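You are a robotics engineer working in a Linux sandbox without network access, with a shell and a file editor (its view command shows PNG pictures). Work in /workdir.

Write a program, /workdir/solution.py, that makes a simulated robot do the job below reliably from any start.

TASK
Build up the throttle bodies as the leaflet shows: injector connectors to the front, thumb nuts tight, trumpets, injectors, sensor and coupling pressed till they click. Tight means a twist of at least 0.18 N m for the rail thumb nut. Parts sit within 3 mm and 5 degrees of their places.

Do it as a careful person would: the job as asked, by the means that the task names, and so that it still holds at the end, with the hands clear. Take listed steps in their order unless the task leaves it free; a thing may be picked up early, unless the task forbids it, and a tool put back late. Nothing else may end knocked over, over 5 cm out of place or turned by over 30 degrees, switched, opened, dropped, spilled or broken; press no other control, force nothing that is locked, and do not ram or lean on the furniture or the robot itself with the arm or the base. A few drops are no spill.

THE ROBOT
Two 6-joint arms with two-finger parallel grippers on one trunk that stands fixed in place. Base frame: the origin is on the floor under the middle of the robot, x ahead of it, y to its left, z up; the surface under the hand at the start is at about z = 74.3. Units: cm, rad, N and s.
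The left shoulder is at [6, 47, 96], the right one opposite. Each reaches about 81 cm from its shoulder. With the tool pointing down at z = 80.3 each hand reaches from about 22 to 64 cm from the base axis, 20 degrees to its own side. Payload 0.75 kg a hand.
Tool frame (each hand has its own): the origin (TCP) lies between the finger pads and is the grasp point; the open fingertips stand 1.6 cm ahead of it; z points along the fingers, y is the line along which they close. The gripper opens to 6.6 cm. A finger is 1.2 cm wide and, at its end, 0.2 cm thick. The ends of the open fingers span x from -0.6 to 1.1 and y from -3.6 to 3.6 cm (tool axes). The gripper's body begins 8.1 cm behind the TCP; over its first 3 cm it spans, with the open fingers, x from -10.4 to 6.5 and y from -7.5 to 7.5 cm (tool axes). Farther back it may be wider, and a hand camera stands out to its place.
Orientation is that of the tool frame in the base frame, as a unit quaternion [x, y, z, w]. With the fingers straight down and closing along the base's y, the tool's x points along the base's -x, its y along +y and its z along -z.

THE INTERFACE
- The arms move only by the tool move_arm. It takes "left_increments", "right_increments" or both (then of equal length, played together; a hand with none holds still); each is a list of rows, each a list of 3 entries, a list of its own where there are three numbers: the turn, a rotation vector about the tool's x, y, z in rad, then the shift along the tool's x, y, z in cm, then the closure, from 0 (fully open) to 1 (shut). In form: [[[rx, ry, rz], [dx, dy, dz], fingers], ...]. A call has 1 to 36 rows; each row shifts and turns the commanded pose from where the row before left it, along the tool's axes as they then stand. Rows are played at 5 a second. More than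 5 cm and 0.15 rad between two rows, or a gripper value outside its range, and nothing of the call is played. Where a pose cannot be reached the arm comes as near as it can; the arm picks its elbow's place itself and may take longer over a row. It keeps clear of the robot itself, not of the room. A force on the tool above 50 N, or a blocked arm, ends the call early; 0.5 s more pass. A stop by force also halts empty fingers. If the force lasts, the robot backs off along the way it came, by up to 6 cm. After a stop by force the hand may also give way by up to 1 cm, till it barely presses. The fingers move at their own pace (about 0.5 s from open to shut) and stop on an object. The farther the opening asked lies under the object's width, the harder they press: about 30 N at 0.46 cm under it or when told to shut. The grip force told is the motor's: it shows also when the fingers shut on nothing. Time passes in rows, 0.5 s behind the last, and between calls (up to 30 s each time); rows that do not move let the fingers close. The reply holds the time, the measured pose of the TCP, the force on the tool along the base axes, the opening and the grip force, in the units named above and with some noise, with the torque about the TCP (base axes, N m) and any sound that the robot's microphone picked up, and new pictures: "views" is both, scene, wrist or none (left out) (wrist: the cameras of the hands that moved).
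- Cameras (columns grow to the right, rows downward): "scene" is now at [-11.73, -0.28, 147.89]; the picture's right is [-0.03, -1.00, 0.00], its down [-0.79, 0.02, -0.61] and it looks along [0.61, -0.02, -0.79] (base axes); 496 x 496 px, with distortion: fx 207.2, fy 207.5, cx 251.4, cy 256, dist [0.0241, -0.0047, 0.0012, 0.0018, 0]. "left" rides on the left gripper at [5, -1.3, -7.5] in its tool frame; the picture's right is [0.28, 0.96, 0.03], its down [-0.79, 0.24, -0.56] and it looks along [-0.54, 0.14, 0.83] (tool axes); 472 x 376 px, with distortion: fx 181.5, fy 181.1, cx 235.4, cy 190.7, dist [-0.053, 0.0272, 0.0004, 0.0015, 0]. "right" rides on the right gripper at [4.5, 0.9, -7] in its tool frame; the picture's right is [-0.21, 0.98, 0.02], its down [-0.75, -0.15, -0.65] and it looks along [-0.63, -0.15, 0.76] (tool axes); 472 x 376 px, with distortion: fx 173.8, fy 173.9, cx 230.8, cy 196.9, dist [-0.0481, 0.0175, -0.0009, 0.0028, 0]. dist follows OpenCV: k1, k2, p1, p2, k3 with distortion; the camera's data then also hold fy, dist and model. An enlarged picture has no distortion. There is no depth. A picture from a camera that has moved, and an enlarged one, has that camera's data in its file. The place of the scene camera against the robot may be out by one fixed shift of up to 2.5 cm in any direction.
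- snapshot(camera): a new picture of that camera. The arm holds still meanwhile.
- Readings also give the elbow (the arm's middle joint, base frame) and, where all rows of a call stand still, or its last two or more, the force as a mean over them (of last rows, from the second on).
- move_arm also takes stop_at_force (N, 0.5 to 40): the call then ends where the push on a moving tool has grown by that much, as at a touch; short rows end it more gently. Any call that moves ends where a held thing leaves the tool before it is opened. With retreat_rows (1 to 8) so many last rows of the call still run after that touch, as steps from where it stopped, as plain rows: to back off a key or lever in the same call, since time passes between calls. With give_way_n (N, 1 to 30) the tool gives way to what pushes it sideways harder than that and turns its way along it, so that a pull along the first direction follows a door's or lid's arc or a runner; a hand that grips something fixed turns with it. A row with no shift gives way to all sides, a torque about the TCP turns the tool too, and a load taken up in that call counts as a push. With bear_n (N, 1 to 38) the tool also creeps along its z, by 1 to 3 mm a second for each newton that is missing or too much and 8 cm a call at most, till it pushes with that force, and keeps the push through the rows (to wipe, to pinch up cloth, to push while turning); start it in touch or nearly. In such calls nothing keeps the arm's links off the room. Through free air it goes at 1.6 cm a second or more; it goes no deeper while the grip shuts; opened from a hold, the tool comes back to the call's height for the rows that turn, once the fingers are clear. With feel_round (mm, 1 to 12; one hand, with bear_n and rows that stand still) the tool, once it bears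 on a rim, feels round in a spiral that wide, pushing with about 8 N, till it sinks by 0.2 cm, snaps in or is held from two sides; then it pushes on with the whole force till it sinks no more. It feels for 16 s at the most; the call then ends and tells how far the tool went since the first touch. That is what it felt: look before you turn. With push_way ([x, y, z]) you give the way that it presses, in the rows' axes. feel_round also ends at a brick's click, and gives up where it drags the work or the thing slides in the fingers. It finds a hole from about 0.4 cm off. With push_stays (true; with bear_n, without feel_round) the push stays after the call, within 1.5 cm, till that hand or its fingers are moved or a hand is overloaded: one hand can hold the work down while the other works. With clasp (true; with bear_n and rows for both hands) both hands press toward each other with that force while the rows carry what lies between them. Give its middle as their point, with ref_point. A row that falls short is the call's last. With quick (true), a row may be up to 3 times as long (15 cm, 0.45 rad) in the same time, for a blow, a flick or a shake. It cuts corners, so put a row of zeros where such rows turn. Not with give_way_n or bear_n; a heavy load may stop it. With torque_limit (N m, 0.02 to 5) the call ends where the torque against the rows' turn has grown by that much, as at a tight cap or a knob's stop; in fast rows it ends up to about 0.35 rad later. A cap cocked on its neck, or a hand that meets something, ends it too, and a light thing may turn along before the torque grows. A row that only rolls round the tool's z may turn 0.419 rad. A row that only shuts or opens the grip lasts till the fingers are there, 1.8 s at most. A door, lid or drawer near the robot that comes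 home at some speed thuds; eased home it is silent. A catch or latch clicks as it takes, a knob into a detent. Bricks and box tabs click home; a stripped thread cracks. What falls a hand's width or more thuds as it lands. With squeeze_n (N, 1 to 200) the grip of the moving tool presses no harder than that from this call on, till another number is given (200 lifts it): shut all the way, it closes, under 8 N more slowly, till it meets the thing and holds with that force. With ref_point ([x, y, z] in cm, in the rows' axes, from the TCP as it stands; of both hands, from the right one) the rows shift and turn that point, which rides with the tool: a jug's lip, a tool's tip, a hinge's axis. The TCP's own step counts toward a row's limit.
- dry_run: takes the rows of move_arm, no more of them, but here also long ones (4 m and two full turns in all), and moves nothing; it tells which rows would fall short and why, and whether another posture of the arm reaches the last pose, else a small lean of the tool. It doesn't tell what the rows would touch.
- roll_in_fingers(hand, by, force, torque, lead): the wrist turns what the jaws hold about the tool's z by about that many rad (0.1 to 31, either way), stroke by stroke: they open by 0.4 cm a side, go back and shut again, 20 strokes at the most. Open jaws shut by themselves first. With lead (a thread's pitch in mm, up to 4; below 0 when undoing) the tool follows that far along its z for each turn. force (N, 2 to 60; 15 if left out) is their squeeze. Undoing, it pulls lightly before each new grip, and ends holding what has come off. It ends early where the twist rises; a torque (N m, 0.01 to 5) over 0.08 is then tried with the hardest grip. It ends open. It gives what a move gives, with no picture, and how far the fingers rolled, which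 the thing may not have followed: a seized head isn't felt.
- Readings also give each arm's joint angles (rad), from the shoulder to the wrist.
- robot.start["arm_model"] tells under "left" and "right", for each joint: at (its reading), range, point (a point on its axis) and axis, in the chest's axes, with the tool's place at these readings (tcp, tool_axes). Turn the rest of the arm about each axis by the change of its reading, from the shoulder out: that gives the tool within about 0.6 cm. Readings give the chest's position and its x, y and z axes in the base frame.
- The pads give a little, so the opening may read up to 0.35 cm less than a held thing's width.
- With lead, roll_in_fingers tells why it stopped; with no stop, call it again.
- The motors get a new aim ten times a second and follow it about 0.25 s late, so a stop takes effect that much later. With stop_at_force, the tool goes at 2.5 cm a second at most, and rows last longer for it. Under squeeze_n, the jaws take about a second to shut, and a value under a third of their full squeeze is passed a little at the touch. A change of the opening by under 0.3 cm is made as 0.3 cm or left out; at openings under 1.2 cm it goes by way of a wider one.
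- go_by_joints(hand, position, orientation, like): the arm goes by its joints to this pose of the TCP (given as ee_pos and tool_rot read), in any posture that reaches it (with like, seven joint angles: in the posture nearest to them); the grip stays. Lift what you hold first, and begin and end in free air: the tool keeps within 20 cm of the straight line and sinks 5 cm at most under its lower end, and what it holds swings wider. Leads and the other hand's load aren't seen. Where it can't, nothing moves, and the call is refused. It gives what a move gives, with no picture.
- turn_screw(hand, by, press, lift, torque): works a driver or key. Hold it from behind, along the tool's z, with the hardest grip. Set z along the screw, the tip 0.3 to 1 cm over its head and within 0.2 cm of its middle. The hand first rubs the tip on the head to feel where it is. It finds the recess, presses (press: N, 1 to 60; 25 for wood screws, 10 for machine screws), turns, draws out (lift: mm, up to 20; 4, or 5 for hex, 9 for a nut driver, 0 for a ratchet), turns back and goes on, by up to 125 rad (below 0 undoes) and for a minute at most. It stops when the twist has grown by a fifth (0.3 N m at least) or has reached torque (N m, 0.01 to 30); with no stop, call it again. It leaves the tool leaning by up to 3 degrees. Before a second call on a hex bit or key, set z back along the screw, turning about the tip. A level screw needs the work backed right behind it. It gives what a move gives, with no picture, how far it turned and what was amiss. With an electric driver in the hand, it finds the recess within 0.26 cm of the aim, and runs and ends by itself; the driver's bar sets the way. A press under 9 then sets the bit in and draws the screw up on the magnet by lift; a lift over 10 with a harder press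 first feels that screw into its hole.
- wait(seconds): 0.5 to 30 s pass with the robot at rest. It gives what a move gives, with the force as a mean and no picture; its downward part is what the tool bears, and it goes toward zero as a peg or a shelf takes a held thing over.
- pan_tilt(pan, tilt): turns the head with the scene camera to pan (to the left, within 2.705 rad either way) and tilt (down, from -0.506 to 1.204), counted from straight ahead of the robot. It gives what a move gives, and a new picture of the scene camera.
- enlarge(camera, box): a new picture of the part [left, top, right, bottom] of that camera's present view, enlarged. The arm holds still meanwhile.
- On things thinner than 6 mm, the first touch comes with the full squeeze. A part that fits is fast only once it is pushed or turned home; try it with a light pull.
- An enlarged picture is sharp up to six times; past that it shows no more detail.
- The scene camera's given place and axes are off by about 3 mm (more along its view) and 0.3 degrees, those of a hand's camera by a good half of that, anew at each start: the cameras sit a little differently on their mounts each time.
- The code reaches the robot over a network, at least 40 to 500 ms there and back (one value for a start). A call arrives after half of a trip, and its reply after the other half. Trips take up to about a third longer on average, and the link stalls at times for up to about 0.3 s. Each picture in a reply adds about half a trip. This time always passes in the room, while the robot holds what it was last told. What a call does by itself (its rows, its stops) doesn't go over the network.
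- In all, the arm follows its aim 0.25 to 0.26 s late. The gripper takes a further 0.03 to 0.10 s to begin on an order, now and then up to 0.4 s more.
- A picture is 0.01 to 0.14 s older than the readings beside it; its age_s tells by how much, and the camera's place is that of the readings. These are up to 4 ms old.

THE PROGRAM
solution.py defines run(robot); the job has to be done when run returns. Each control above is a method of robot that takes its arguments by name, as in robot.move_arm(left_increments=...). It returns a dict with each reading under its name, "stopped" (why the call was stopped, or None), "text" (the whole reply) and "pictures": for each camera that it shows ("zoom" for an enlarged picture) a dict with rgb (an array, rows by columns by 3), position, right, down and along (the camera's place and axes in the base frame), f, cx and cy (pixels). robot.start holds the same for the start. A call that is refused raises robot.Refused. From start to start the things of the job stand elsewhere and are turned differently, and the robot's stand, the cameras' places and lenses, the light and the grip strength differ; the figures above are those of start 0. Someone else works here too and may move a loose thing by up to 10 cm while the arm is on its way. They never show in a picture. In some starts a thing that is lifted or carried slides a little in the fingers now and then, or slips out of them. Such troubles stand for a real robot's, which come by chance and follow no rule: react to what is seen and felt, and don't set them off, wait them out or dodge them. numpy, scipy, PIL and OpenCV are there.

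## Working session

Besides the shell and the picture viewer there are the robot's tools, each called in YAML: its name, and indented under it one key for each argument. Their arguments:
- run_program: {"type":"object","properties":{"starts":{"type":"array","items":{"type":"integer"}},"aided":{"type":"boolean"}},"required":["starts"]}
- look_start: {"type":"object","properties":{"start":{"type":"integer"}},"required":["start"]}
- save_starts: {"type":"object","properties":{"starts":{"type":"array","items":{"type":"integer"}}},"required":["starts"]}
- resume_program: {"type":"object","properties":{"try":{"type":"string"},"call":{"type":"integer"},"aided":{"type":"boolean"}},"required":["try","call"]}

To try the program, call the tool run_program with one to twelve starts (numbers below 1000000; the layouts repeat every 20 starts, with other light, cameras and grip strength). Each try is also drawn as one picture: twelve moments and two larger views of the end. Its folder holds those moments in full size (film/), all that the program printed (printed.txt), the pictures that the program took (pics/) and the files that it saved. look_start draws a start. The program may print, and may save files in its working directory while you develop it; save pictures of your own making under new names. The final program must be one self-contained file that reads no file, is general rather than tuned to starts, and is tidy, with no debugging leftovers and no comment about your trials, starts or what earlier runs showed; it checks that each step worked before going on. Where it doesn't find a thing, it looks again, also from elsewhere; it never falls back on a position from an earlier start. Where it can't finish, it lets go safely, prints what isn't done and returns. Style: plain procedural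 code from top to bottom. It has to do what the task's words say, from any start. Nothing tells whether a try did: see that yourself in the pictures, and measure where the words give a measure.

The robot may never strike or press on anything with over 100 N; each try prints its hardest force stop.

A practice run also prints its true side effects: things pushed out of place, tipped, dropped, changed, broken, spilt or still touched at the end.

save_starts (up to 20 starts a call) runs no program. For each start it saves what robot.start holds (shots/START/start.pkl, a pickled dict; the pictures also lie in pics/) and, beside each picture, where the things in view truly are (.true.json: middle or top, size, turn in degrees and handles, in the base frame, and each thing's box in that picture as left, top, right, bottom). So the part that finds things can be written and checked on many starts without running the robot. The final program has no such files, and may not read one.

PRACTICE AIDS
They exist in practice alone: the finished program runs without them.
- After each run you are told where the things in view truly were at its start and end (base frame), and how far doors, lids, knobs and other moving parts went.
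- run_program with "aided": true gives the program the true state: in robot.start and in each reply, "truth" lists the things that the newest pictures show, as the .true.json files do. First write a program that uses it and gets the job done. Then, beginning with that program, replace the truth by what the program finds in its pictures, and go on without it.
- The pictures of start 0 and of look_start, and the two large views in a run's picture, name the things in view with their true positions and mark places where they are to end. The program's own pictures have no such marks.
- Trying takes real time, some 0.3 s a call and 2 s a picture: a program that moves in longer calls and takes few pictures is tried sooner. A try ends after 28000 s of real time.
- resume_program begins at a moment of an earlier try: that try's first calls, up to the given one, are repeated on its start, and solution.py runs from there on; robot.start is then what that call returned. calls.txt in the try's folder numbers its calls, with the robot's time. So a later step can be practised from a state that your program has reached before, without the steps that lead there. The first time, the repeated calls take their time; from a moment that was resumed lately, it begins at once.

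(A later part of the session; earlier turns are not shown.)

```bash
cd /workdir && cat src/j_run.py && cat src/i_fit.py
```

```text
# ---------------------------------------------------------------- the job

# The leaflet's steps: each part and the place of its foot on the bank.
STEPS = ([('sensor', (-13.08, 3.0, 2.4))] + [('injector', (x, RAIL_Y, 2.4)) for x in BODY_X]
         + [('rail', (0, -3.28, 6.8)), ('nut', (-11.57, -3.34, 8.8)), ('nut', (11.5, -3.32, 8.8))]
         + [('coupling', (0, -3.33, 8.8))] + [('ring', (x, BODY_Y, 6.3)) for x in BODY_X[::-1]]
         + [(size + ' trumpet', (x, BODY_Y, 7.0)) for size, x in zip(('short', 'long', 'short'), BODY_X[::-1])])


def holder():
    return next((hand for hand in HANDS if job.arms[hand].load), None)


def part_on(kind, seat):
    mounted = [part for part in things_of(kind) if part.seat is not None]
    return next((part for part in mounted if norm((part.seat - seat)[:2, 3]) < 3), None)


def set_aside(part, shunned=(), hands=HANDS):
    """Takes a part to a free place; if it is hemmed in, the nearest neighbour that may be in the hand's way instead."""
    if not holder():
        goals, place = free_goals(part, shunned, hands), centre_of(part)[:2]
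        best = plan(part, goals)
        if best.cost == np.inf:
            best = plan(part, tow_goals(part) if part.kind == 'ring' else goals, far=True)
            if best.cost < np.inf and part.kind == 'ring':
                return tow(best)
        lane = place + np.arange(15)[:, None] * unit(shoulder(nearest_hand(place))[:2] - place)
        zone = cKDTree(np.vstack([lane + 6 * way for way in circle(6, 4)]))
        for other in sorted(loose_parts(), key=lambda thing: norm(footprint(thing) - place, axis=1).min()):
            if best.cost == np.inf and other is not part and distance(zone, footprint(other), 4) < 4:
                shunned, hands = [*shunned, zone.data], HANDS
                best = plan(other, free_goals(other, shunned))
        if best.cost == np.inf:
            raise Trouble(f'no hand gets hold of the {part.kind}')
        pick(best)
    put_down(holder(), shunned, hands)


def bring_bank():
    """One round of drawing the bank to where both hands reach all its seats; tells whether it stands there."""
    survey(PARTS)
    if job.middle is None:
        job.middle = np.percentile([centre_of(thing)[1] for thing in job.things], (0, 100)).mean()
    if len(bank_path(0)) < 5:
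        return True
    delay, swept, blockers = slide_plan()
    if blockers or holder():
        set_aside(max(blockers, key=lambda part: shape_of(part.kind).centre[2], default=None), swept)
    else:
        slide_bank(delay)
    return False


def bring_part(parts, seat):
    """Brings the handiest of some parts to a seat; if no grasp serves for that, nearer to a hand that could fit it."""
    part, goals, goal = parts[0], seat_goals(parts[0].kind, seat), None
    if not holder():
        best = min((plan(some, goals) for some in parts), key=lambda option: option.cost)
        if best.cost < np.inf:
            pick(best)
    if holder() and job.arms[holder()].load.kind == part.kind:
        goal = best_goal(holder(), goals)
    if goal is None:
        set_aside(part, hands=fitting_hands(part, goals) or HANDS)
    else:
        insert(holder(), inverse(job.bank.pose) @ goal)


def bring_ring(rings, seat):
    """Brings the handiest ring to a neck, or else nearer to a hand that reaches the neck."""
    hands = neck_hands(seat)
    if not holder():
        best = min((plan(ring, [(ring.pose, 0)], hands) for ring in rings), key=lambda option: option.cost)
        if best.cost < np.inf:
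            pick(best)
    if holder() in hands and job.arms[holder()].load.kind == 'ring':
        place_ring(holder(), seat)
    else:
        set_aside(min(rings, key=lambda ring: norm(centre_of(ring) - shoulder(hands[-1]))), hands=hands)


def mount(kind, seat):
    """One round of work on a seat; tells whether its part is home."""
    part = part_on(kind, seat)
    if part is None or job.shaken:
        survey()
    if len(bank_path(0)) > 12 and loose_parts('rail'):
        bring_bank()
        return False
    if part is None:
        if not loose_parts(kind):
            survey([kind])
        if not loose_parts(kind):
            raise Trouble(f'no {kind} is to be found')
        (bring_ring if kind == 'ring' else bring_part)(loose_parts(kind), seat)
        return False
    if kind == 'ring':
        return check_ring(part, seat)
    if job.fastened and kind != 'injector':
        return True
    felt = (part.seat - seat)[2, 3]
    hand, axes = inspect(part, seat)
    height, tilt = (part.seat - seat)[2, 3], np.arccos(min(part.seat[2, 2], 1))
    spin = abs(bearing(part.seat[:, 0])) if kind == 'injector' else 0
    if kind == 'rail' and job.efforts < 3:
        return max(felt, height) < 0.8 and not job.efforts or ease_rail(part, seat)
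    if job.fastened and spin < 4.5 * DEG:
        return True
    if job.efforts > 3 and height < 0.4 and spin < 4.5 * DEG:
        print(f'No click was heard, but the {kind} is pressed fully down.')
        return True
    if job.fastened or kind == 'rail' or height > PARTS[kind].entered + 0.2 or tilt > 12 * DEG or spin > 25 * DEG:
        bring_part([part], seat)
    elif kind == 'nut':
        return tighten(hand, seat)
    else:
        push_home(hand, axes, part, seat)
    return False


def recover(hand):
    """After a mishap: lets go of whatever is not safely held, and takes the hand up into free air."""
    arm = job.arms[hand]
    if tool_pose(hand)[2, 3] > job.table + 24 and arm.load is None:
        return anchor(hand)
    relax(hand)
    if arm.load and arm.load.seat is None:
        try:
            see_load(hand)
        except Trouble:
            if finger_gap(hand) > 0.5:
                put_down(hand)
            else:
                forget(arm.load)
            arm.load = None
    else:
        arm.load = None
        set_fingers(hand, finger_gap(hand) + 1.5)
    glide(hand, raised(hand, tool_pose(hand), np.clip(job.table + 18 - tool_pose(hand)[2, 3], 1, 8)))
    anchor(hand)


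def persist(step, *arguments, rounds=14):
    """Repeats a round of work until it is done, recovering from mishaps; tells whether it got done."""
    for _ in range(rounds):
        try:
            if step(*arguments):
                return True
        except (Trouble, job.robot.Refused) as trouble:
            print(f'Trying again: {trouble}')
            job.shaken = True
            for hand in HANDS:
                try:
                    recover(hand)
                except (Trouble, job.robot.Refused) as trouble:
                    print(f'While recovering: {trouble}')
    return False


def prepare():
    """Finds the bank and calibrates the arms on it."""
    clear_view()
    job.bank = Record(kind='bank', pose=find_bank(table_views()), seat=np.eye(4))
    job.things = [job.bank]
    calibrate()
    return True


def build(kind, place):
    seat, job.fastened = shift(*np.array(place) * job.scale), False
    if not persist(mount, kind, seat):
        return False
    part_on(kind, seat).seat = seat
    return True


def stand_back():
    """Sets down whatever is still held and takes both hands away."""
    if holder():
        put_down(holder())
    for hand in HANDS:
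        park(hand)
    return True


def run(robot):
    set_up(robot)
    undone = list(STEPS)
    if persist(prepare, rounds=3) and persist(bring_bank):
        while undone and build(*undone[0]):
            undone.pop(0)
    if job.things:
        persist(stand_back, rounds=3)
    print('Not mounted: ' + ', '.join(kind for kind, _ in undone) if undone else 'All parts are mounted.')
# ---------------------------------------------------------------- work on mounted parts

# Per part: the height above its foot at which the fingertips work on it, and their opening on the way there.
HOLDS = {'sensor': (3.55, 2.6), 'injector': (4.35, 2.4), 'rail': (4, 3), 'nut': (0.9, 3.8), 'coupling': (2.55, 2.4),
         'short trumpet': (4.0, 4.2), 'long trumpet': (6.2, 4.2)}


def hover(hand, pose):
    """Holds a hand open above a pose over the bank, with the other hand out of the way."""
    park(HANDS[hand == 'left'])
    job.arms[hand].closure = 1 - 5.5 / OPEN
    travel(hand, backed_off(hand, pose, 4.5 * UP))
    see_bank(hand)


def inspect(part, seat):
    """Holds the handier hand over a mounted part and sees how it sits; gives that hand and how it is to point."""
    (height, gap), spot, tree = HOLDS[part.kind], (job.bank.pose @ seat)[:3, 3], surroundings(part)
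    tips = shift(*spot + height * job.scale * UP)
    options = [(hand, pointing(bearing(spot - SHOULDERS[hand]), lean * DEG, spin * DEG) @ shift(*-FINGERTIP))
               for hand, lean, spin in product(HANDS, range(0, 41, 8), (0, -40, 40, -80, 80))]
    costs = [posture_cost(hand, tips @ axes, gap, tree, {}) + 20 * (1 + axes[2, 2]) + norm(spot - SHOULDERS[hand]) / 99
             for hand, axes in options]
    if min(costs) == np.inf:
        raise Trouble(f'no hand reaches the {part.kind}')
    hand, axes = options[np.argmin(costs)]
    hover(hand, tips @ axes)
    picture, home = close_up(hand, part, 1.2), job.bank.pose @ seat
    guesses = [frame(part.pose[:3, :3], apply(home, rise * UP)) for rise in (1.6, 0.8, 0)] + [part.pose]
    if part.kind == 'rail':
        guesses = [home @ shift(z=2.3 * abs(perch)) @ turn(y=6 * DEG * perch) for perch in (0, 1, -1)] + [part.pose]
    pose, score = match(picture, part.kind, guesses, 0.6, [0.07, 0.07, 0.7, 0.04, 0.04, 0.15])
    if score > SURE - 0.07:
        part.pose, part.seat = pose, inverse(job.bank.pose) @ pose
    elif not job.fastened:
        forget(part)
        raise Trouble(f'the {part.kind} is not on its seat')
    return hand, axes


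def push_home(hand, axes, part, seat):
    """Presses a part home by its stem, or a trumpet by its bell. An injector is first turned to face the front."""
    arm, (height, gap), bell = job.arms[hand], HOLDS[part.kind], 'trumpet' in part.kind
    tips = shift(*apply(part.pose, height * job.scale * UP))
    arm.closure = 1 - gap * job.scale / OPEN
    settle(hand, shift(z=0.5 if bell else 1.5) @ tips @ axes, within=0.1, slack=0.3)
    if bell:
        lower(hand, shift(z=-1) @ tips, axes)
    else:
        settle(hand, tips @ axes, within=0.1)
        set_fingers(hand, 0)
    if part.kind == 'injector':
        arm.load, arm.grasp = part, inverse(part.pose) @ tool_pose(hand)
        for _ in range(4):
            see_load(hand)
            error = bearing((inverse(job.bank.pose @ seat) @ part.pose)[:, 0])
            if abs(error) < 1.2 * DEG:
                break
            roll(hand, error)
    press(hand)
    draw_off(hand, gap - bell)


def ease_rail(rail, seat):
    """Nudges each end of the rail across its stud, in case it is perched there, and pushes it down.

    Tells whether both ends are then felt to lie on their posts.
    """
    job.efforts, heights = job.efforts + 1, []
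    for hand, x in zip(HANDS, sorted(STUD_X)):
        end, top = (seat @ shift(*np.array(point) * job.scale) for point in ((x, 0, 4.7), (0.82 * x, 0, 2)))
        ways = [turn(z=way) @ pointing(0, lean) @ shift(*-FINGERTIP) for way, lean in product((0, np.pi), (0, 0.2, 0.4))]
        axes = min(ways, key=lambda way: posture_cost(hand, job.bank.pose @ end @ way, 4.5, surroundings(rail), {}))
        hover(hand, job.bank.pose @ end @ axes)
        for side in (0.35, -0.35):
            settle(hand, job.bank.pose @ end @ shift(y=side) @ axes, within=0.15, slack=0.2)
            set_fingers(hand, PARTS['rail'].width * job.scale + 0.15)
            set_fingers(hand, 4.5)
        settle(hand, shift(z=4.6) @ job.bank.pose @ top @ axes, within=0.25, slack=0.3)
        set_fingers(hand, 0.4)
        heights.append(lower(hand, job.bank.pose @ top, axes, -1))
        draw_off(hand, 0.4)
    return np.abs(heights).max() < 0.7


def over_neck(hand, seat, spin=0.0):
    """The tool's pose that has the wrist's axis in line with a neck and the fingertips level with its rim."""
    rim = apply(job.bank.pose @ seat, NECK * job.scale * UP)
    return shift(*rim) @ pointing(bearing(rim - SHOULDERS[hand]), 0, spin) @ shift(z=-FINGERTIP[2])


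def neck_hands(seat):
    """The hands that reach a neck from straight above."""
    hands = [hand for hand in HANDS if reachable(hand, shift(z=1) @ over_neck(hand, seat))]
    if not hands:
        raise Trouble('no hand reaches the neck')
    return hands


def sweep_ring(hand, pose):
    """Works a ring over its neck as a tyre lever would: the fingertips go round on the rim inside it."""
    settle(hand, shift(z=0.35) @ pose, within=0.1)
    set_fingers(hand, 3.3 * job.scale)
    lower(hand, pose, np.eye(4), -0.2)
    relax(hand)
    for angle in (-2.4, 2.4, 0):
        roll(hand, angle - read_joints(hand)[5], step=0.3)
    draw_off(hand, 2.2)


def place_ring(hand, seat):
    """Brings the held ring onto its neck."""
    ring = job.arms[hand].load
    travel(hand, backed_off(hand, over_neck(hand, seat), 2 * UP))
    see_bank(hand)
    see_load(hand)
    ring.seat = seat @ shift(z=NECK * job.scale)
    settle(hand, shift(z=1) @ over_neck(hand, seat), within=0.15, slack=0.3)
    sweep_ring(hand, over_neck(hand, seat))


def centre_ring(hand, offset, seat):
    """Reaches into a ring that lies askew on its neck, draws it to the middle and works it over the rim."""
    pose = over_neck(hand, seat)
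    inside = shift(*np.clip(offset, -1.5, 1.5)) @ pose
    job.arms[hand].closure = 1 - PARTS['ring'].opening / OPEN
    glide(hand, backed_off(hand, inside, 3 * UP))
    settle(hand, shift(z=1.6) @ inside, within=0.2, slack=0.3)
    settle(hand, shift(z=0.55) @ inside, within=0.3)
    sweep_ring(hand, pose)


def check_ring(ring, seat):
    """Tells whether a ring lies round its neck and clear of the rim. One that lies askew is worked on again."""
    hand = nearest_hand(centre_of(ring), neck_hands(seat))
    hover(hand, shift(z=1) @ over_neck(hand, seat))
    rim = apply(job.bank.pose @ seat, NECK * job.scale * UP)
    points = (np.vstack([rim] + rubber(zoom(hand, rim, 4.5), rim)) - rim)[:, :2]
    radii = norm(points, axis=1) / job.scale
    if np.sum(abs(radii - 1.65) < 0.15) > 15:
        centre_ring(hand, (points[radii < 4].min(0) + points[radii < 4].max(0)) / 2, seat)
        return False
    if np.sum(abs(radii - 2.3) < 0.4) < 150:
        forget(ring)
        raise Trouble('the ring is not on its neck')
    return True


def tighten(hand, seat):
    """Runs a nut down its stud stroke by stroke, and tells whether the twist has risen to well over 0.18 N m."""
    spot = apply(job.bank.pose @ seat, HOLDS['nut'][0] * UP)
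    pose = shift(*spot) @ pointing(bearing(spot - SHOULDERS[hand]), 0, -2.5) @ shift(z=-FINGERTIP[2])
    if not reachable(hand, pose):
        raise Trouble('no hand reaches the nut from straight above')
    job.arms[hand].closure = 1 - HOLDS['nut'][1] / OPEN
    follow(hand, [joints_for(hand, backed_off(hand, pose, 3.5 * UP))])
    settle(hand, shift(z=2.2) @ pose, np.zeros(3), within=0.15, slack=0.3)
    settle(hand, pose, np.zeros(3), within=0.1)
    running, gain = [], 0.0
    for _ in range(14):
        set_fingers(hand, 0)
        try:
            roll(hand, 2.2 - read_joints(hand)[5], step=0.25, torque_limit=0.12)
            running.append(twist(hand))
        except Trouble:
            if 'torque' not in str(job.reply['stopped']):
                raise
            for _ in range(12):
                gain = max(gain, twist(hand) - np.median(running[:5] or [0.07]))
                if gain > 0.28 or read_joints(hand)[5] > HIGHEST[5] - 0.1:
                    break
                roll(hand, 0.05)
            roll(hand, -0.04)
        set_fingers(hand, HOLDS['nut'][1])
        if gain > 0.28:
            break
        roll(hand, -2.5 - read_joints(hand)[5])
    glide(hand, shift(z=4) @ tool_pose(hand))
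    anchor(hand)
    return gain > 0.2


# ---------------------------------------------------------------- drawing the bank within reach

WORK_SPOT = np.array([25.5, -4.5])  # from the point between the shoulders


def bank_path(delay):
    """Poses from the bank's place to the work spot; with a delay it comes forward before it goes aside and turns."""
    goal = shift(*(shoulder('left') + shoulder('right'))[:2] / 2 + WORK_SPOT, job.table) @ turn(z=-np.pi / 2)
    step = step_of(goal @ inverse(job.bank.pose), job.bank.pose[:3, 3])
    count = int((norm(step[:3]) + 12 * abs(step[5])) * (1 + delay / 2) / 0.8) + 2
    return [nudge(step * np.r_[share, [share ** (1 + delay)] * 5], job.bank.pose[:3, 3]) @ job.bank.pose
            for share in np.linspace(0, 1, count)]


def first_leg(path):
    """A long way is cut into legs, between which the hands take hold afresh."""
    return path[:int(len(path) / np.ceil(len(path) / 26))]


def swept_by(path):
    """The points of the table that the bank's plate passes over."""
    plate = np.array(list(product(np.linspace(-15, 15, 31), np.linspace(-6, 6, 13), [0]))) * job.scale
    return np.vstack([apply(pose, plate)[:, :2] for pose in path])


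def post_grips(hand, path, *left_out):
    """The tool poses in which a hand holds its post of the bank all along a path, closing along the pull; or None."""
    post = np.array([-np.sign(SHOULDERS[hand][1]) * STUD_X[0], RAIL_Y, 5.4]) * job.scale
    tree, best = surroundings(*left_out), (np.inf, None)
    first, pull = bearing(apply(path[0], post) - SHOULDERS[hand]), unit(apply(path[-1], post) - apply(path[0], post))
    for offset, lean in product(range(-90, 91, 10), range(0, 57, 8)):
        axes = pointing(first + offset * DEG, lean * DEG)
        poses = [shift(*apply(pose, post)) @ axes @ shift(x=-0.2) for pose in path]
        cost = posture_cost(hand, poses[0], 3.4, tree, {}) + 4 - 4 * (axes[:3, 1] @ pull) ** 2 - 3 * axes[2, 2]
        free = deck_room(hand, apply(poses[-1], hand_shape(3.8).cloud)) > 1.5
        if cost < best[0] and free and all(reachable(hand, pose) for pose in poses):
            best = cost, poses
    return best[1]


def slide_bank(delay):
    """Slides the bank over the table by its two posts."""
    grasps_of = {hand: inverse(job.bank.pose) @ post_grips(hand, first_leg(bank_path(delay)))[0] for hand in HANDS}
    for hand, grasp in grasps_of.items():
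        job.arms[hand].closure = 1 - 3.4 / OPEN
        travel(hand, backed_off(hand, job.bank.pose @ grasp, 4 * UP))
        see_bank(hand)
        settle(hand, job.bank.pose @ grasp, within=0.12, slack=0.4)
        set_fingers(hand, 0)
        if abs(finger_gap(hand) - 1.3) > 0.4:
            raise Trouble("the fingers missed the bank's post")
    move_bank(level(job.bank.pose))
    path, rows = first_leg(bank_path(delay)), {}
    for hand in HANDS:
        tool = tool_pose(hand)
        poses = [frame(tool[:3, :3], (pose @ inverse(path[0]) @ tool)[:3, 3]) for pose in path[1:]]
        rows[hand] = rows_for(hand, aims_for(hand, [joints_for(hand, pose) for pose in poses]), 4)
    play(rows)
    relax(*HANDS)
    left, right = (tool_pose(hand)[:2, 3] for hand in HANDS)
    move_bank(shift(*(left + right) / 2, job.table) @ turn(z=bearing(right - left)) @ shift(y=-RAIL_Y * job.scale))
    for hand in HANDS:
        set_fingers(hand, 3.8)
        glide(hand, shift(z=7) @ tool_pose(hand))


def slide_plan():
    """A way to slide the bank past the rack: its delay, the points swept and the parts that lie in the way."""
    loose = loose_parts()
    for delay in (0, 1, 3):
        path = bank_path(delay)
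        lane, end = cKDTree(swept_by(path[3:])), cKDTree(swept_by(path[-1:]))
        grips = {hand: post_grips(hand, first_leg(path)) or post_grips(hand, first_leg(path), *loose) for hand in HANDS}
        if not all(grips.values()):
            continue
        blockers = []
        for thing in loose + things_of('rack'):
            cloud = apply(thing.pose, shape_of(thing.kind).cloud[::10])
            room = min(clearance(hand, pose, 3.8, cKDTree(cloud)) for hand in HANDS for pose in grips[hand][::3])
            if room < 0.5 or distance(lane, cloud[:, :2]) < 1.2 or distance(end, cloud[:, :2], 4) < 3.5:
                blockers.append(thing)
        if all(thing.kind != 'rack' for thing in blockers):
            hands = [apply(pose, hand_shape(3.8).cloud) for hand in HANDS for pose in grips[hand][::3]]
            return delay, [swept_by(path)] + [cloud[cloud[:, 2] < job.table + 8, :2] for cloud in hands], blockers
    raise Trouble('the bank cannot be drawn nearer')
```

```bash
cd /workdir && cat src/g_plan.py && cat src/h_handle.py
```

```text
# ---------------------------------------------------------------- planning

# Per part: the height at which it is gripped; how far the fingertips reach past that; its width there; the opening
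# that clears it; how far above its seat it first meets the bank; and below what height it has entered.
PARTS = {
    'sensor': Record(grip=2.4, bite=0.7, width=2.2, opening=3.4, entry=1.2, entered=0.8),
    'injector': Record(grip=4.9, bite=0.5, width=1.25, opening=2.4, entry=1.2, entered=0.8),
    'rail': Record(grip=1.4, bite=0.8, width=2.0, opening=3.2, entry=3.6, entered=2.6),
    'nut': Record(grip=1.0, bite=0.55, width=2.55, opening=3.8, entry=1.6, entered=1.25),
    'coupling': Record(grip=1.5, bite=0.7, width=1.8, opening=3.0, entry=1.2, entered=1.0),
    'ring': Record(grip=0.4, bite=0.25, width=4.6, opening=0.9, entry=0, entered=0),
    'short trumpet': Record(grip=3.85, bite=1.0, width=5.5, opening=6.6, entry=1.0, entered=0.7),
    'long trumpet': Record(grip=6.05, bite=1.0, width=5.5, opening=6.6, entry=1.0, entered=0.7),
}
NIPPLE = Record(grip=2.7, bite=0.4, width=0.8, opening=2.4, entry=0)
NECK = 1.7
TABLE_SIDE = 62  # how far the table surely reaches to either side of the middle of the laid-out parts


def hand_shape(gap):
    """The hand behind its fingers' ends, roughly."""
    key = 'hand', round(gap, 1)
    if key not in job.shapes:
        blocks = [box((-2.6, 2.8), (side * (gap / 2 + 0.3), side * (gap / 2 + 2.3)), (-8, -3), 'k') for side in (1, -1)]
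        blocks += [box((-3, 3), (-7.5, 7.5), (-10, -8.1), 'k'), box((-10.4, -3), (-2.6, 2.6), (-12, -8.1), 'k'),
                   box((3.3, 7), (-3, 3), (-10, -6.8), 'k'), box((-3, 3), (-3, 3), (-23, -10), 'k')]
        job.shapes[key] = make_shape([], blocks, mesh=2.0)
    return job.shapes[key]


def surroundings(*left_out):
    """A search tree of the skins of all things but these."""
    return cKDTree(np.vstack([apply(thing.pose, shape_of(thing.kind).cloud) for thing in job.things
                              if not any(thing is other for other in left_out)]))


def distance(tree, points, limit=2.5):
    return min(limit, tree.query(points, distance_upper_bound=limit)[0].min())


def deck_room(hand, points):
    """How far points keep from the robot's deck."""
    x, _, z = (points - shoulder(hand)).T
    return np.maximum(x - 13.5, z + 12).min()


def clearance(hand, pose, gap, tree, load=None):
    """How much room the hand has to spare: to the things, the table and the robot's deck."""
    fingers, body = apply(pose, finger_shape(round(gap, 1)).cloud[::5]), apply(pose, hand_shape(gap).cloud)
    if load is not None:
        fingers = np.vstack([fingers, apply(pose, load)])
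    return min(distance(tree, fingers), distance(tree, body, 3.3) - 0.8, body[:, 2].min() - job.table - 0.6,
               deck_room(hand, np.vstack([fingers, body])) - 0.8)


def raised(hand, pose, height):
    """The pose so much higher, and drawn in if the arm would not reach that."""
    wrist = apply(pose, (0, 0, -HAND_LENGTH)) + height * UP - shoulder(hand)
    excess = norm(wrist[:2]) - np.sqrt(max((STRETCH + 0.4) ** 2 - wrist[2] ** 2, 0))
    return shift(*-max(excess, 0) * unit(wrist[:2]), height) @ pose


def travel(hand, pose):
    """Takes the hand and its load to a pose: up, over whatever lies between, and down."""
    arm, start = job.arms[hand], tool_pose(hand)
    tree, gap = surroundings(arm.load), max(finger_gap(hand), OPEN * (1 - arm.closure))
    load = apply(inverse(arm.grasp), shape_of(arm.load.kind).cloud[::8]) if arm.load else None
    for top in pose[2, 3] + np.arange(2, 24, 2):
        rise, fall = ([joints_for(hand, raised(hand, end, height))
                       for height in np.linspace(0, max(top - end[2, 3], 0), int(max(top - end[2, 3], 0) / 2.5 + 1.9))]
                      for end in (start, pose))
        across = np.linspace(rise[-1], fall[-1], int(max(abs(fall[-1] - rise[-1]) * (24, 24, 16, 10, 10, 9))) + 2)
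        if all(clearance(hand, true_pose(hand, joints, job.errors[hand]), gap, tree, load) > 2.3 for joints in across):
            break
    follow(hand, np.clip(rise[1:] + list(across) + fall[::-1], LOWEST - 0.1, HIGHEST + 0.02), pace=4.5)
    if arm.load:
        arm.load.pose = held_pose(hand)


def park(hand):
    if norm(step_of(inverse(rest_pose(hand)) @ tool_pose(hand))[:3]) > 4:
        travel(hand, rest_pose(hand))


def grasps(part, data, most_lean):
    """Ways to hold a part, as tool poses in its frame."""
    up = part.pose[2, :3]
    if data is PARTS['rail']:
        turns = [shift(x=x * job.scale) @ turn(z=way) for x, way in product((-2.2, 2.2), (0, np.pi)) if up[2] > 0.7]
    elif abs(up[2]) < 0.7:
        turns = [turn(z=bearing(up)) @ turn(y=np.pi / 2) @ turn(z=way) for way in (0, np.pi)]
    else:
        turns = [turn(x=np.pi * (up[2] < 0)) @ turn(z=way * DEG) for way in range(0, 360, 15)]
    foot = apply(part.pose, shape_of(part.kind).cloud)[:, 2].min()
    tips = FINGERTIP + np.array(list(product((-0.5, 0.5), (-data.opening / 2, data.opening / 2), [0])))
    for axes, lean in product(turns, range(-16, most_lean + 1, 8)):
        grasp = shift(z=data.grip * job.scale) @ axes @ pointing(0, lean * DEG) @ shift(*(data.bite * UP - FINGERTIP))
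        yield shift(*up * max(0, foot + 0.15 - apply(part.pose @ grasp, tips)[:, 2].min())) @ grasp


def posture_cost(hand, pose, gap, tree, known):
    """How awkward a tool pose is; infinite where the arm cannot take it."""
    key = hand, gap, (pose.round(2) + 0.0).tobytes()
    if key not in known:
        known[key] = np.inf
        if pose[2, 2] < -0.45 and reachable(hand, pose) and reachable(hand, shift(z=3) @ pose):
            room = clearance(hand, pose, gap, tree)
            if room > 0.25:
                span = norm(apply(pose, (0, 0, -HAND_LENGTH)) - shoulder(hand))
                known[key] = (0.6 / min(room, 1.5) ** 2 + max(0, span - 55.5) ** 2 / 5 + 5.5 * (1 + pose[2, 2])
                              + (joints_for(hand, pose)[5] / 5) ** 2 + 0.15 * (pose[2, 0] > 0.05) + 8 * abs(pose[2, 1]))
    return known[key]


def plan(part, goals, hands=HANDS, far=False):
    """The cheapest hand and grasp that take a part to one of these (pose, cost) goals; the cost may be infinite.

    To be righted or fetched from afar, the rail may be taken by its nipple and a ring with leaning fingers.
    """
    data = NIPPLE if part.kind == 'rail' and far else PARTS[part.kind]
    tree, known, opening = surroundings(part), {}, max(data.opening, data.width)
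    best = Record(cost=np.inf)
    options = [(posture_cost(hand, part.pose @ grasp, opening, tree, known), hand, grasp)
               for hand, grasp in product(hands, grasps(part, data, 16 if part.kind == 'ring' and not far else 56))]
    for (cost, hand, grasp), (goal, extra) in product(sorted(options, key=lambda option: option[0]), goals):
        if cost + extra + 0.3 < best.cost:
            total = cost + extra + posture_cost(hand, goal @ grasp, opening - 0.4, tree, known)
            if total < best.cost:
                best = Record(part=part, data=data, hand=hand, grasp=grasp, goal=goal, cost=total)
    return best


def best_goal(hand, goals):
    """The goal that a hand's load is most easily taken to, or None. It is a little more lenient than a plan."""
    arm, tree = job.arms[hand], surroundings(job.arms[hand].load)
    costs = [extra + min(posture_cost(hand, shift(z=rise) @ goal @ arm.grasp, finger_gap(hand) + wider, tree, {})
                         for rise, wider in ((0.3, 0), (-0.2, 0.9))) for goal, extra in goals]
    return goals[np.argmin(costs)][0] if min(costs, default=np.inf) < np.inf else None


def fitting_hands(part, goals):
    """The hands that could take a part to one of some goals, if it lay ready for them."""
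    data, tree = PARTS[part.kind], surroundings(part)
    poses = [goal @ grasp for (goal, _), grasp in product(goals, grasps(part, data, 48))]
    return [hand for hand in HANDS if any(posture_cost(hand, pose, data.opening, tree, {}) < np.inf for pose in poses)]


def seat_goals(kind, seat):
    """The poses in which a part may be set on its seat. An injector that faces wrongly has to be set again.

    A peg, which cannot be stood on the table to be gripped anew, goes in a little aslant if need be.
    """
    spins = range(0, 360, 180 if kind == 'rail' else 30)
    slants = [(0, 0)] + list(7 * DEG * circle(1, 1)) * (kind in PEGS)
    return [(job.bank.pose @ seat @ turn(*slant) @ turn(z=spin * DEG),
             6 * (kind == 'injector' and spin != 0) + 12 * any(slant)) for slant, spin in product(slants, spins)]


def free_goals(part, shunned=(), hands=HANDS):
    """Free places on the table near a part and some hands: upright if that can be, else lying ready to be righted."""
    rests = [pose for pose in resting_poses(part.kind, job.table) if pose[2, 2] < 0.9 or part.kind not in PEGS]
    rests = [max(rests, key=lambda pose: pose[2, 2]), min(rests, key=lambda pose: abs(pose[2, 2]))]
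    tree, place, goals = surroundings(part), centre_of(part)[:2], []
    data = NIPPLE if part.kind == 'rail' else PARTS[part.kind]
    ground, lane = cKDTree(tree.data[::3, :2]), cKDTree(np.vstack([swept_by([job.bank.pose]), *shunned]))
    for rest in rests[:1 if part.pose[2, 2] > 0.7 or part.kind in PEGS else 2]:
        lying, some = rest[2, 2] < 0.9, []
        if lying and abs(part.pose[2, 2]) < 0.7:
            rest = rest @ turn(z=bearing(rest[2]) - bearing(part.pose[2]))
        righting = sorted(grasps(Record(kind=part.kind, pose=rest), data, 48), key=lambda way: way[2, 2])[:2 * lying]
        for x, y, spin in product(range(27, 60, 4), range(-58, 59, 4), range(0, 360, 30)):
            pose, hand = shift(x, y) @ turn(z=spin * DEG) @ rest, nearest_hand((x, y), hands)
            outline, span = apply(pose, shape_of(part.kind).cloud[::60])[:, :2], norm(shoulder(hand)[:2] - (x, y))
            handy = 28 < span < 63 and abs(y - job.middle) < TABLE_SIDE
            if handy and distance(ground, outline, 4) > 3.5 and distance(lane, outline, 6) > 5:
                cost = norm(place - (x, y)) / 30 + ((span - 43) / 20) ** 2
                cost += max(56, span, norm(shoulder(nearest_hand(place))[:2] - (x, y))) - 56
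                cost += sum(4 + min(15, posture_cost(hand, pose @ way, data.opening, tree, {})) for way in righting)
                some.append((pose, cost))
        goals += sorted(some, key=lambda goal: goal[1])[:72]
    return goals


def tow_goals(part):
    """The places a hand's breadth nearer to a shoulder to which a part has a free way over the table."""
    tree, cloud, goals = surroundings(part), apply(part.pose, shape_of(part.kind).cloud[::20]), []
    line = (shoulder(nearest_hand(centre_of(part))) - centre_of(part))[:2]
    for way, length in product(circle(12, 3), (7, 12)):
        step = np.r_[length * way, 0]
        gain = norm(line) - norm(line - step[:2])
        if gain > 3 and all(distance(tree, cloud + k / 5 * step) > 0.4 * k for k in range(1, 6)):
            goals.append((shift(*step) @ part.pose, 3 - gain / 4))
    return goals




# ---------------------------------------------------------------- handling

def see_load(hand):
    """Fits the held part afresh, since it may have slid or swung in the fingers. A ring has to show outside both."""
    arm, tool = job.arms[hand], tool_pose(hand)
    part, part.pose = arm.load, held_pose(hand)
    if part.kind == 'ring':
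        points = np.vstack([np.zeros((0, 3))] + rubber(close_up(hand, part, 1.5), centre_of(part)))
        ends = apply(tool, [(1, side * (finger_gap(hand) / 2 + 0.5), 1.3) for side in (1, -1)])
        pose, score = part.pose, all(np.sum(norm((points - end)[:, :2], axis=1) < 0.6) > 10 for end in ends)
    else:
        spread = [0.25, 0.1, 0.25, 0.015, 0.1, 0.05]
        pose, score = match(close_up(hand, part), part.kind, [part.pose], 0.7, spread, tool[:3, :3])
        if score < SURE + 0.08:
            swings = [nudge(np.r_[0, 0, 0, angle * DEG * tool[:3, 1]], apply(tool, (0.3, 0, 1))) @ part.pose
                      for angle in sorted(range(-48, 49, 8), key=abs)]
            swung, better = match(close_up(hand, part, 1.5), part.kind, swings, 1.5, spread, tool[:3, :3])
            if better > score + 0.05:
                pose, score = swung, better
    if score < SURE - 0.07 or finger_gap(hand) < 0.3:
        raise Trouble(f'the {part.kind} is not in the fingers as it should be')
    part.pose, arm.grasp = pose, inverse(pose) @ tool


def see_rail(hand):
    """The hand's camera looks along the held rail, so the head's tells where it is lengthwise against the bank."""
    arm, tool = job.arms[hand], tool_pose(hand)
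    across = close_up('scene', job.bank)
    seen, _ = match(across, 'bank', [level(job.bank.pose)], 1.0, [0.5, 0.5, 0.1, 0.002, 0.002, 0.05])
    across.pose = job.bank.pose @ inverse(seen) @ across.pose
    pose, _, _ = fit([screen(across, arm.load), close_up(hand, arm.load)], shape_of('rail'), arm.load.pose,
                     [1, 0.1, 0.2, 0.015, 0.06, 0.03], tool[:3, :3], reaches=(14, 12, 10, 8, 6, 4, 3, 2, 2))
    arm.load.pose, arm.grasp = pose, inverse(pose) @ tool


def slide_rail(picture, pose):
    """The rail's long edges do not tell where it is lengthwise; gives the pose slid to where it covers most red."""
    line = np.array([(x, 0.5, 2.1) for x in np.arange(-25, 25, 0.25)]) * job.scale
    line = line[in_view(picture, shape_of('rail'), pose, line)]
    red = colour_maps(picture)['r'][tuple(project(picture, apply(pose, line)).round().astype(int).T[::-1])] - 0.3
    gains = {x: red[abs(line[:, 0] - x) < 12.8 * job.scale].sum() - 0.1 * abs(x) for x in np.arange(-12, 12, 0.25)}
    slide = max(gains, key=gains.get)
    return pose @ shift(x=slide * (abs(slide) > 1.5))


def see_loose(hand, part):
    """Fits a loose part afresh from close by, and makes sure that it lies where and how it was thought to."""
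    picture, was, place = close_up(hand, part, 1.2), part.pose[2, 2], centre_of(part)
    spread = [0.8, 0.8, 0.3, 0.01, 0.01, 0.15]
    if part.kind == 'rail' and part.seat is None:
        part.pose = slide_rail(picture, match(picture, 'rail', [part.pose], 1.5, spread)[0])
    guesses = [shift(z=rise) @ part.pose for rise in (0, 0.6, -0.6)]
    guesses += [shift(*centre_of(part)[:2]) @ turn(z=bearing(part.pose[:, 0])) @ pose
                for pose in resting_poses(part.kind, job.table) if abs(pose[2, 2] - was) > 0.5]
    part.pose, score = match(picture, part.kind, guesses, 1.5, spread)
    if score < SURE:
        forget(part)
    if score < SURE or abs(part.pose[2, 2] - was) > 0.5 or norm(centre_of(part) - place) > 2.5:
        raise Trouble(f'the {part.kind} does not lie as it did')


def grip(way):
    """Takes hold of a part in a planned way, after a look at it from above."""
    part, data, hand, grasp, arm = way.part, way.data, way.hand, way.grasp, job.arms[way.hand]
    park(HANDS[hand == 'left'])
    arm.closure = 1 - max(data.opening, 4.5) / OPEN
    back = unit(UP - (part.pose @ grasp)[:3, 2])
    travel(hand, backed_off(hand, part.pose @ grasp, 5 * back))
    see_loose(hand, part)
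    arm.closure = 1 - data.opening / OPEN
    settle(hand, shift(*3 * back) @ part.pose @ grasp, within=0.3, slack=0.6)
    settle(hand, shift(*(data.bite + 0.7) * back) @ part.pose @ grasp, within=0.2, slack=0.3)
    if part.kind == 'ring':
        lower(hand, part.pose, grasp, -1.5)
    else:
        settle(hand, part.pose @ grasp, within=0.15)
    if part.kind == 'ring' or touching(hand):
        relax(hand)
    set_fingers(hand, data.width * job.scale if part.kind == 'ring' else 0)
    if abs(finger_gap(hand) + 0.15 - data.width * job.scale) > 0.55 or finger_gap(hand) < 0.3:
        raise Trouble(f'the fingers missed the {part.kind}')
    arm.load, part.seat = part, None
    arm.grasp = grasp if part.kind == 'ring' else inverse(part.pose) @ tool_pose(hand)


def pick(way):
    """Grips a part, lifts it and checks that it came along."""
    grip(way)
    creep(way.hand, shift(z=4 if way.part.kind == 'ring' else max(2.5, way.data.entry + 1)) @ tool_pose(way.hand))
    see_load(way.hand)


def lower(hand, goal, grasp, least=-0.6):
    """Lowers a frame that rides with the tool toward a pose until it bears on something; gives its height there.

    After the first stretch it is no longer steered, but left to what guides it.
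    """
    heights = [np.inf, np.inf]
    while True:
        heights.append((tool_pose(hand) @ inverse(grasp) - goal)[2, 3])
        if heights[-3] - heights[-1] < 0.12 or heights[-1] < least or touching(hand):
            return heights[-1]
        pose = tool_pose(hand) if heights[2] - heights[-1] > 1.5 else shift(z=heights[-1]) @ goal @ grasp
        creep(hand, shift(z=-0.35) @ pose, inverse(grasp)[:3, 3])


def line_up(hand, seat, planned):
    """Holds the load over its seat, allowing for how it is seen to have left the planned grasp."""
    arm, part = job.arms[hand], job.arms[hand].load
    rise = (PARTS[part.kind].entry * job.scale + 2) * UP
    for look in range(4):
        swing = norm(step_of(inverse(planned) @ arm.grasp)[3:])
        if swing > 8 * DEG and best_goal(hand, [(job.bank.pose @ seat, 0)]) is None:
            raise Trouble(f'the {part.kind} has swung in the fingers')
        above = backed_off(hand, job.bank.pose @ seat @ arm.grasp, rise)
        (glide if norm((above - tool_pose(hand))[:2, 3]) < 4 else travel)(hand, above)
        part.pose = held_pose(hand)
        see_bank(hand)
        see_load(hand)
        if part.kind == 'rail':
            see_rail(hand)
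        change = step_of(backed_off(hand, job.bank.pose @ seat @ arm.grasp, rise) @ inverse(above), above[:3, 3])
        if norm(change[3:5]) + (part.kind == 'rail') * norm(change[:2]) / HAND_LENGTH < (1.5 + look / 2) * DEG:
            break


def dab(hand, goal, number):
    """Sets the load down on its goal, or with each number farther beside it; tells whether it has entered.

    An injector stops short of home, as it cannot be turned any more once it has clicked. The rail has entered as soon
    as one end has, since it would jam on that stud if it were drawn back.
    """
    arm, part = job.arms[hand], job.arms[hand].load
    data, stride = PARTS[part.kind], 0.1 if part.kind == 'rail' else 0.06
    spot = shift(*stride * np.sqrt(number) * turn(z=2.4 * number)[:2, 0]) @ goal
    settle(hand, shift(z=data.entry * job.scale + 0.6) @ spot @ arm.grasp, inverse(arm.grasp)[:3, 3], 0.1, 0.2)
    height = lower(hand, spot, arm.grasp, 0.6 if part.kind == 'injector' else -0.6)
    relax(hand)
    if job.fastened:
        return True
    see_load(hand)
    if part.kind != 'rail':
        return height < data.entered * job.scale and norm((part.pose - goal)[:2, 3]) < 0.65
    see_rail(hand)
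    offset = inverse(goal) @ part.pose
    return min(height, offset[2, 3] - abs(offset[2, 0]) * STUD_X[0] + 0.2) < data.entered * job.scale


def press(hand):
    """Pushes straight down, harder and harder, until something clicks; failing that, it rocks under the full push."""
    arm, height = job.arms[hand], tool_pose(hand)[2, 3]
    rest, give = arm.aim, jacobian(hand, read_joints(hand), FINGERTIP)[:3] / 100 / STIFFNESS
    for force in range(3, 55, 3):
        if job.fastened or norm(job.reply[hand + '_contact_force']) > 37 or tool_pose(hand)[2, 3] < height - 1.5:
            break
        command(hand, [rest - force * give[2]] * 3)
    if not job.fastened:
        command(hand, [arm.aim + np.r_[force * way, 3] @ give for force in (5, 9) for way in circle(2, 1)])
        job.efforts += 1
    command(hand, [rest] * 2)


def draw_off(hand, gap):
    """Takes the strain off the arm, opens the fingers and draws them away."""
    relax(hand)
    job.arms[hand].load = None
    set_fingers(hand, gap)
    creep(hand, shift(*3.5 * unit(UP - tool_pose(hand)[:3, 2])) @ tool_pose(hand))


def shed_rail(hand, rail):
    """Looks whether the rail that was just let go clings to a finger, and if so levers it off against the table."""
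    tool, picture = tool_pose(hand), close_up(hand, rail)
    lying, clinging = (match(picture, 'rail', [pose], 1.2, [0.4, 0.4, 0.3, 0.05, 0.05, 0.05])[1]
                       for pose in (rail.pose, held_pose(hand)))
    if clinging > max(lying, SURE - 0.1):
        for pitch in (0.3, -0.3):
            glide(hand, shift(z=-2) @ tool @ turn(y=pitch))
        glide(hand, tool)


def put_down(hand, shunned=(), hands=HANDS):
    """Sets the load down on the table; as it hangs in the fingers, if the arm cannot bring it into any goal's pose."""
    part, grasp = job.arms[hand].load, job.arms[hand].grasp
    goals = free_goals(part, shunned, hands)
    as_held = shift(z=job.table - apply(part.pose, shape_of(part.kind).cloud)[:, 2].min()) @ part.pose
    goal = best_goal(hand, goals + [(shift(*(pose - as_held)[:2, 3]) @ as_held, cost + 50) for pose, cost in goals])
    if goal is None:
        raise Trouble(f'there is no free place for the {part.kind}')
    travel(hand, backed_off(hand, goal @ grasp, 2.5 * UP))
    settle(hand, shift(z=0.9) @ goal @ grasp, within=0.3, slack=0.3)
    if part.kind != 'ring':
        lower(hand, goal, grasp)
    part.pose = goal
    draw_off(hand, PARTS[part.kind].opening)
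    if part.kind == 'rail':
        shed_rail(hand, part)


def tow(way):
    """Draws a far ring nearer just over the table, since leaning fingers keep no safe hold of it."""
    step = (way.goal - way.part.pose)[:3, 3]
    grip(way)
    start = tool_pose(way.hand)
    follow(way.hand, [joints_for(way.hand, shift(*k / 8 * step + min(k, 2) * 0.4 * UP) @ start) for k in range(1, 9)])
    way.part.pose = way.goal
    draw_off(way.hand, way.data.opening)


def insert(hand, seat):
    """Sets the load into or onto a seat on the bank and lets go; sensor and coupling are pressed home at once."""
    part, planned = job.arms[hand].load, job.arms[hand].grasp
    for number in range(12):
        line_up(hand, seat, planned)
        goal, job.efforts = job.bank.pose @ seat, 0
        if not dab(hand, goal, number):
            continue
        if part.kind in ('sensor', 'coupling'):
            press(hand)
        if job.fastened or part.kind not in ('sensor', 'coupling') or (held_pose(hand) - goal)[2, 3] < 0.7:
            part.pose = held_pose(hand)
            part.seat = seat if job.fastened else inverse(job.bank.pose) @ part.pose
            return draw_off(hand, PARTS[part.kind].opening)
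    raise Trouble(f'the {part.kind} does not go onto its seat')
```

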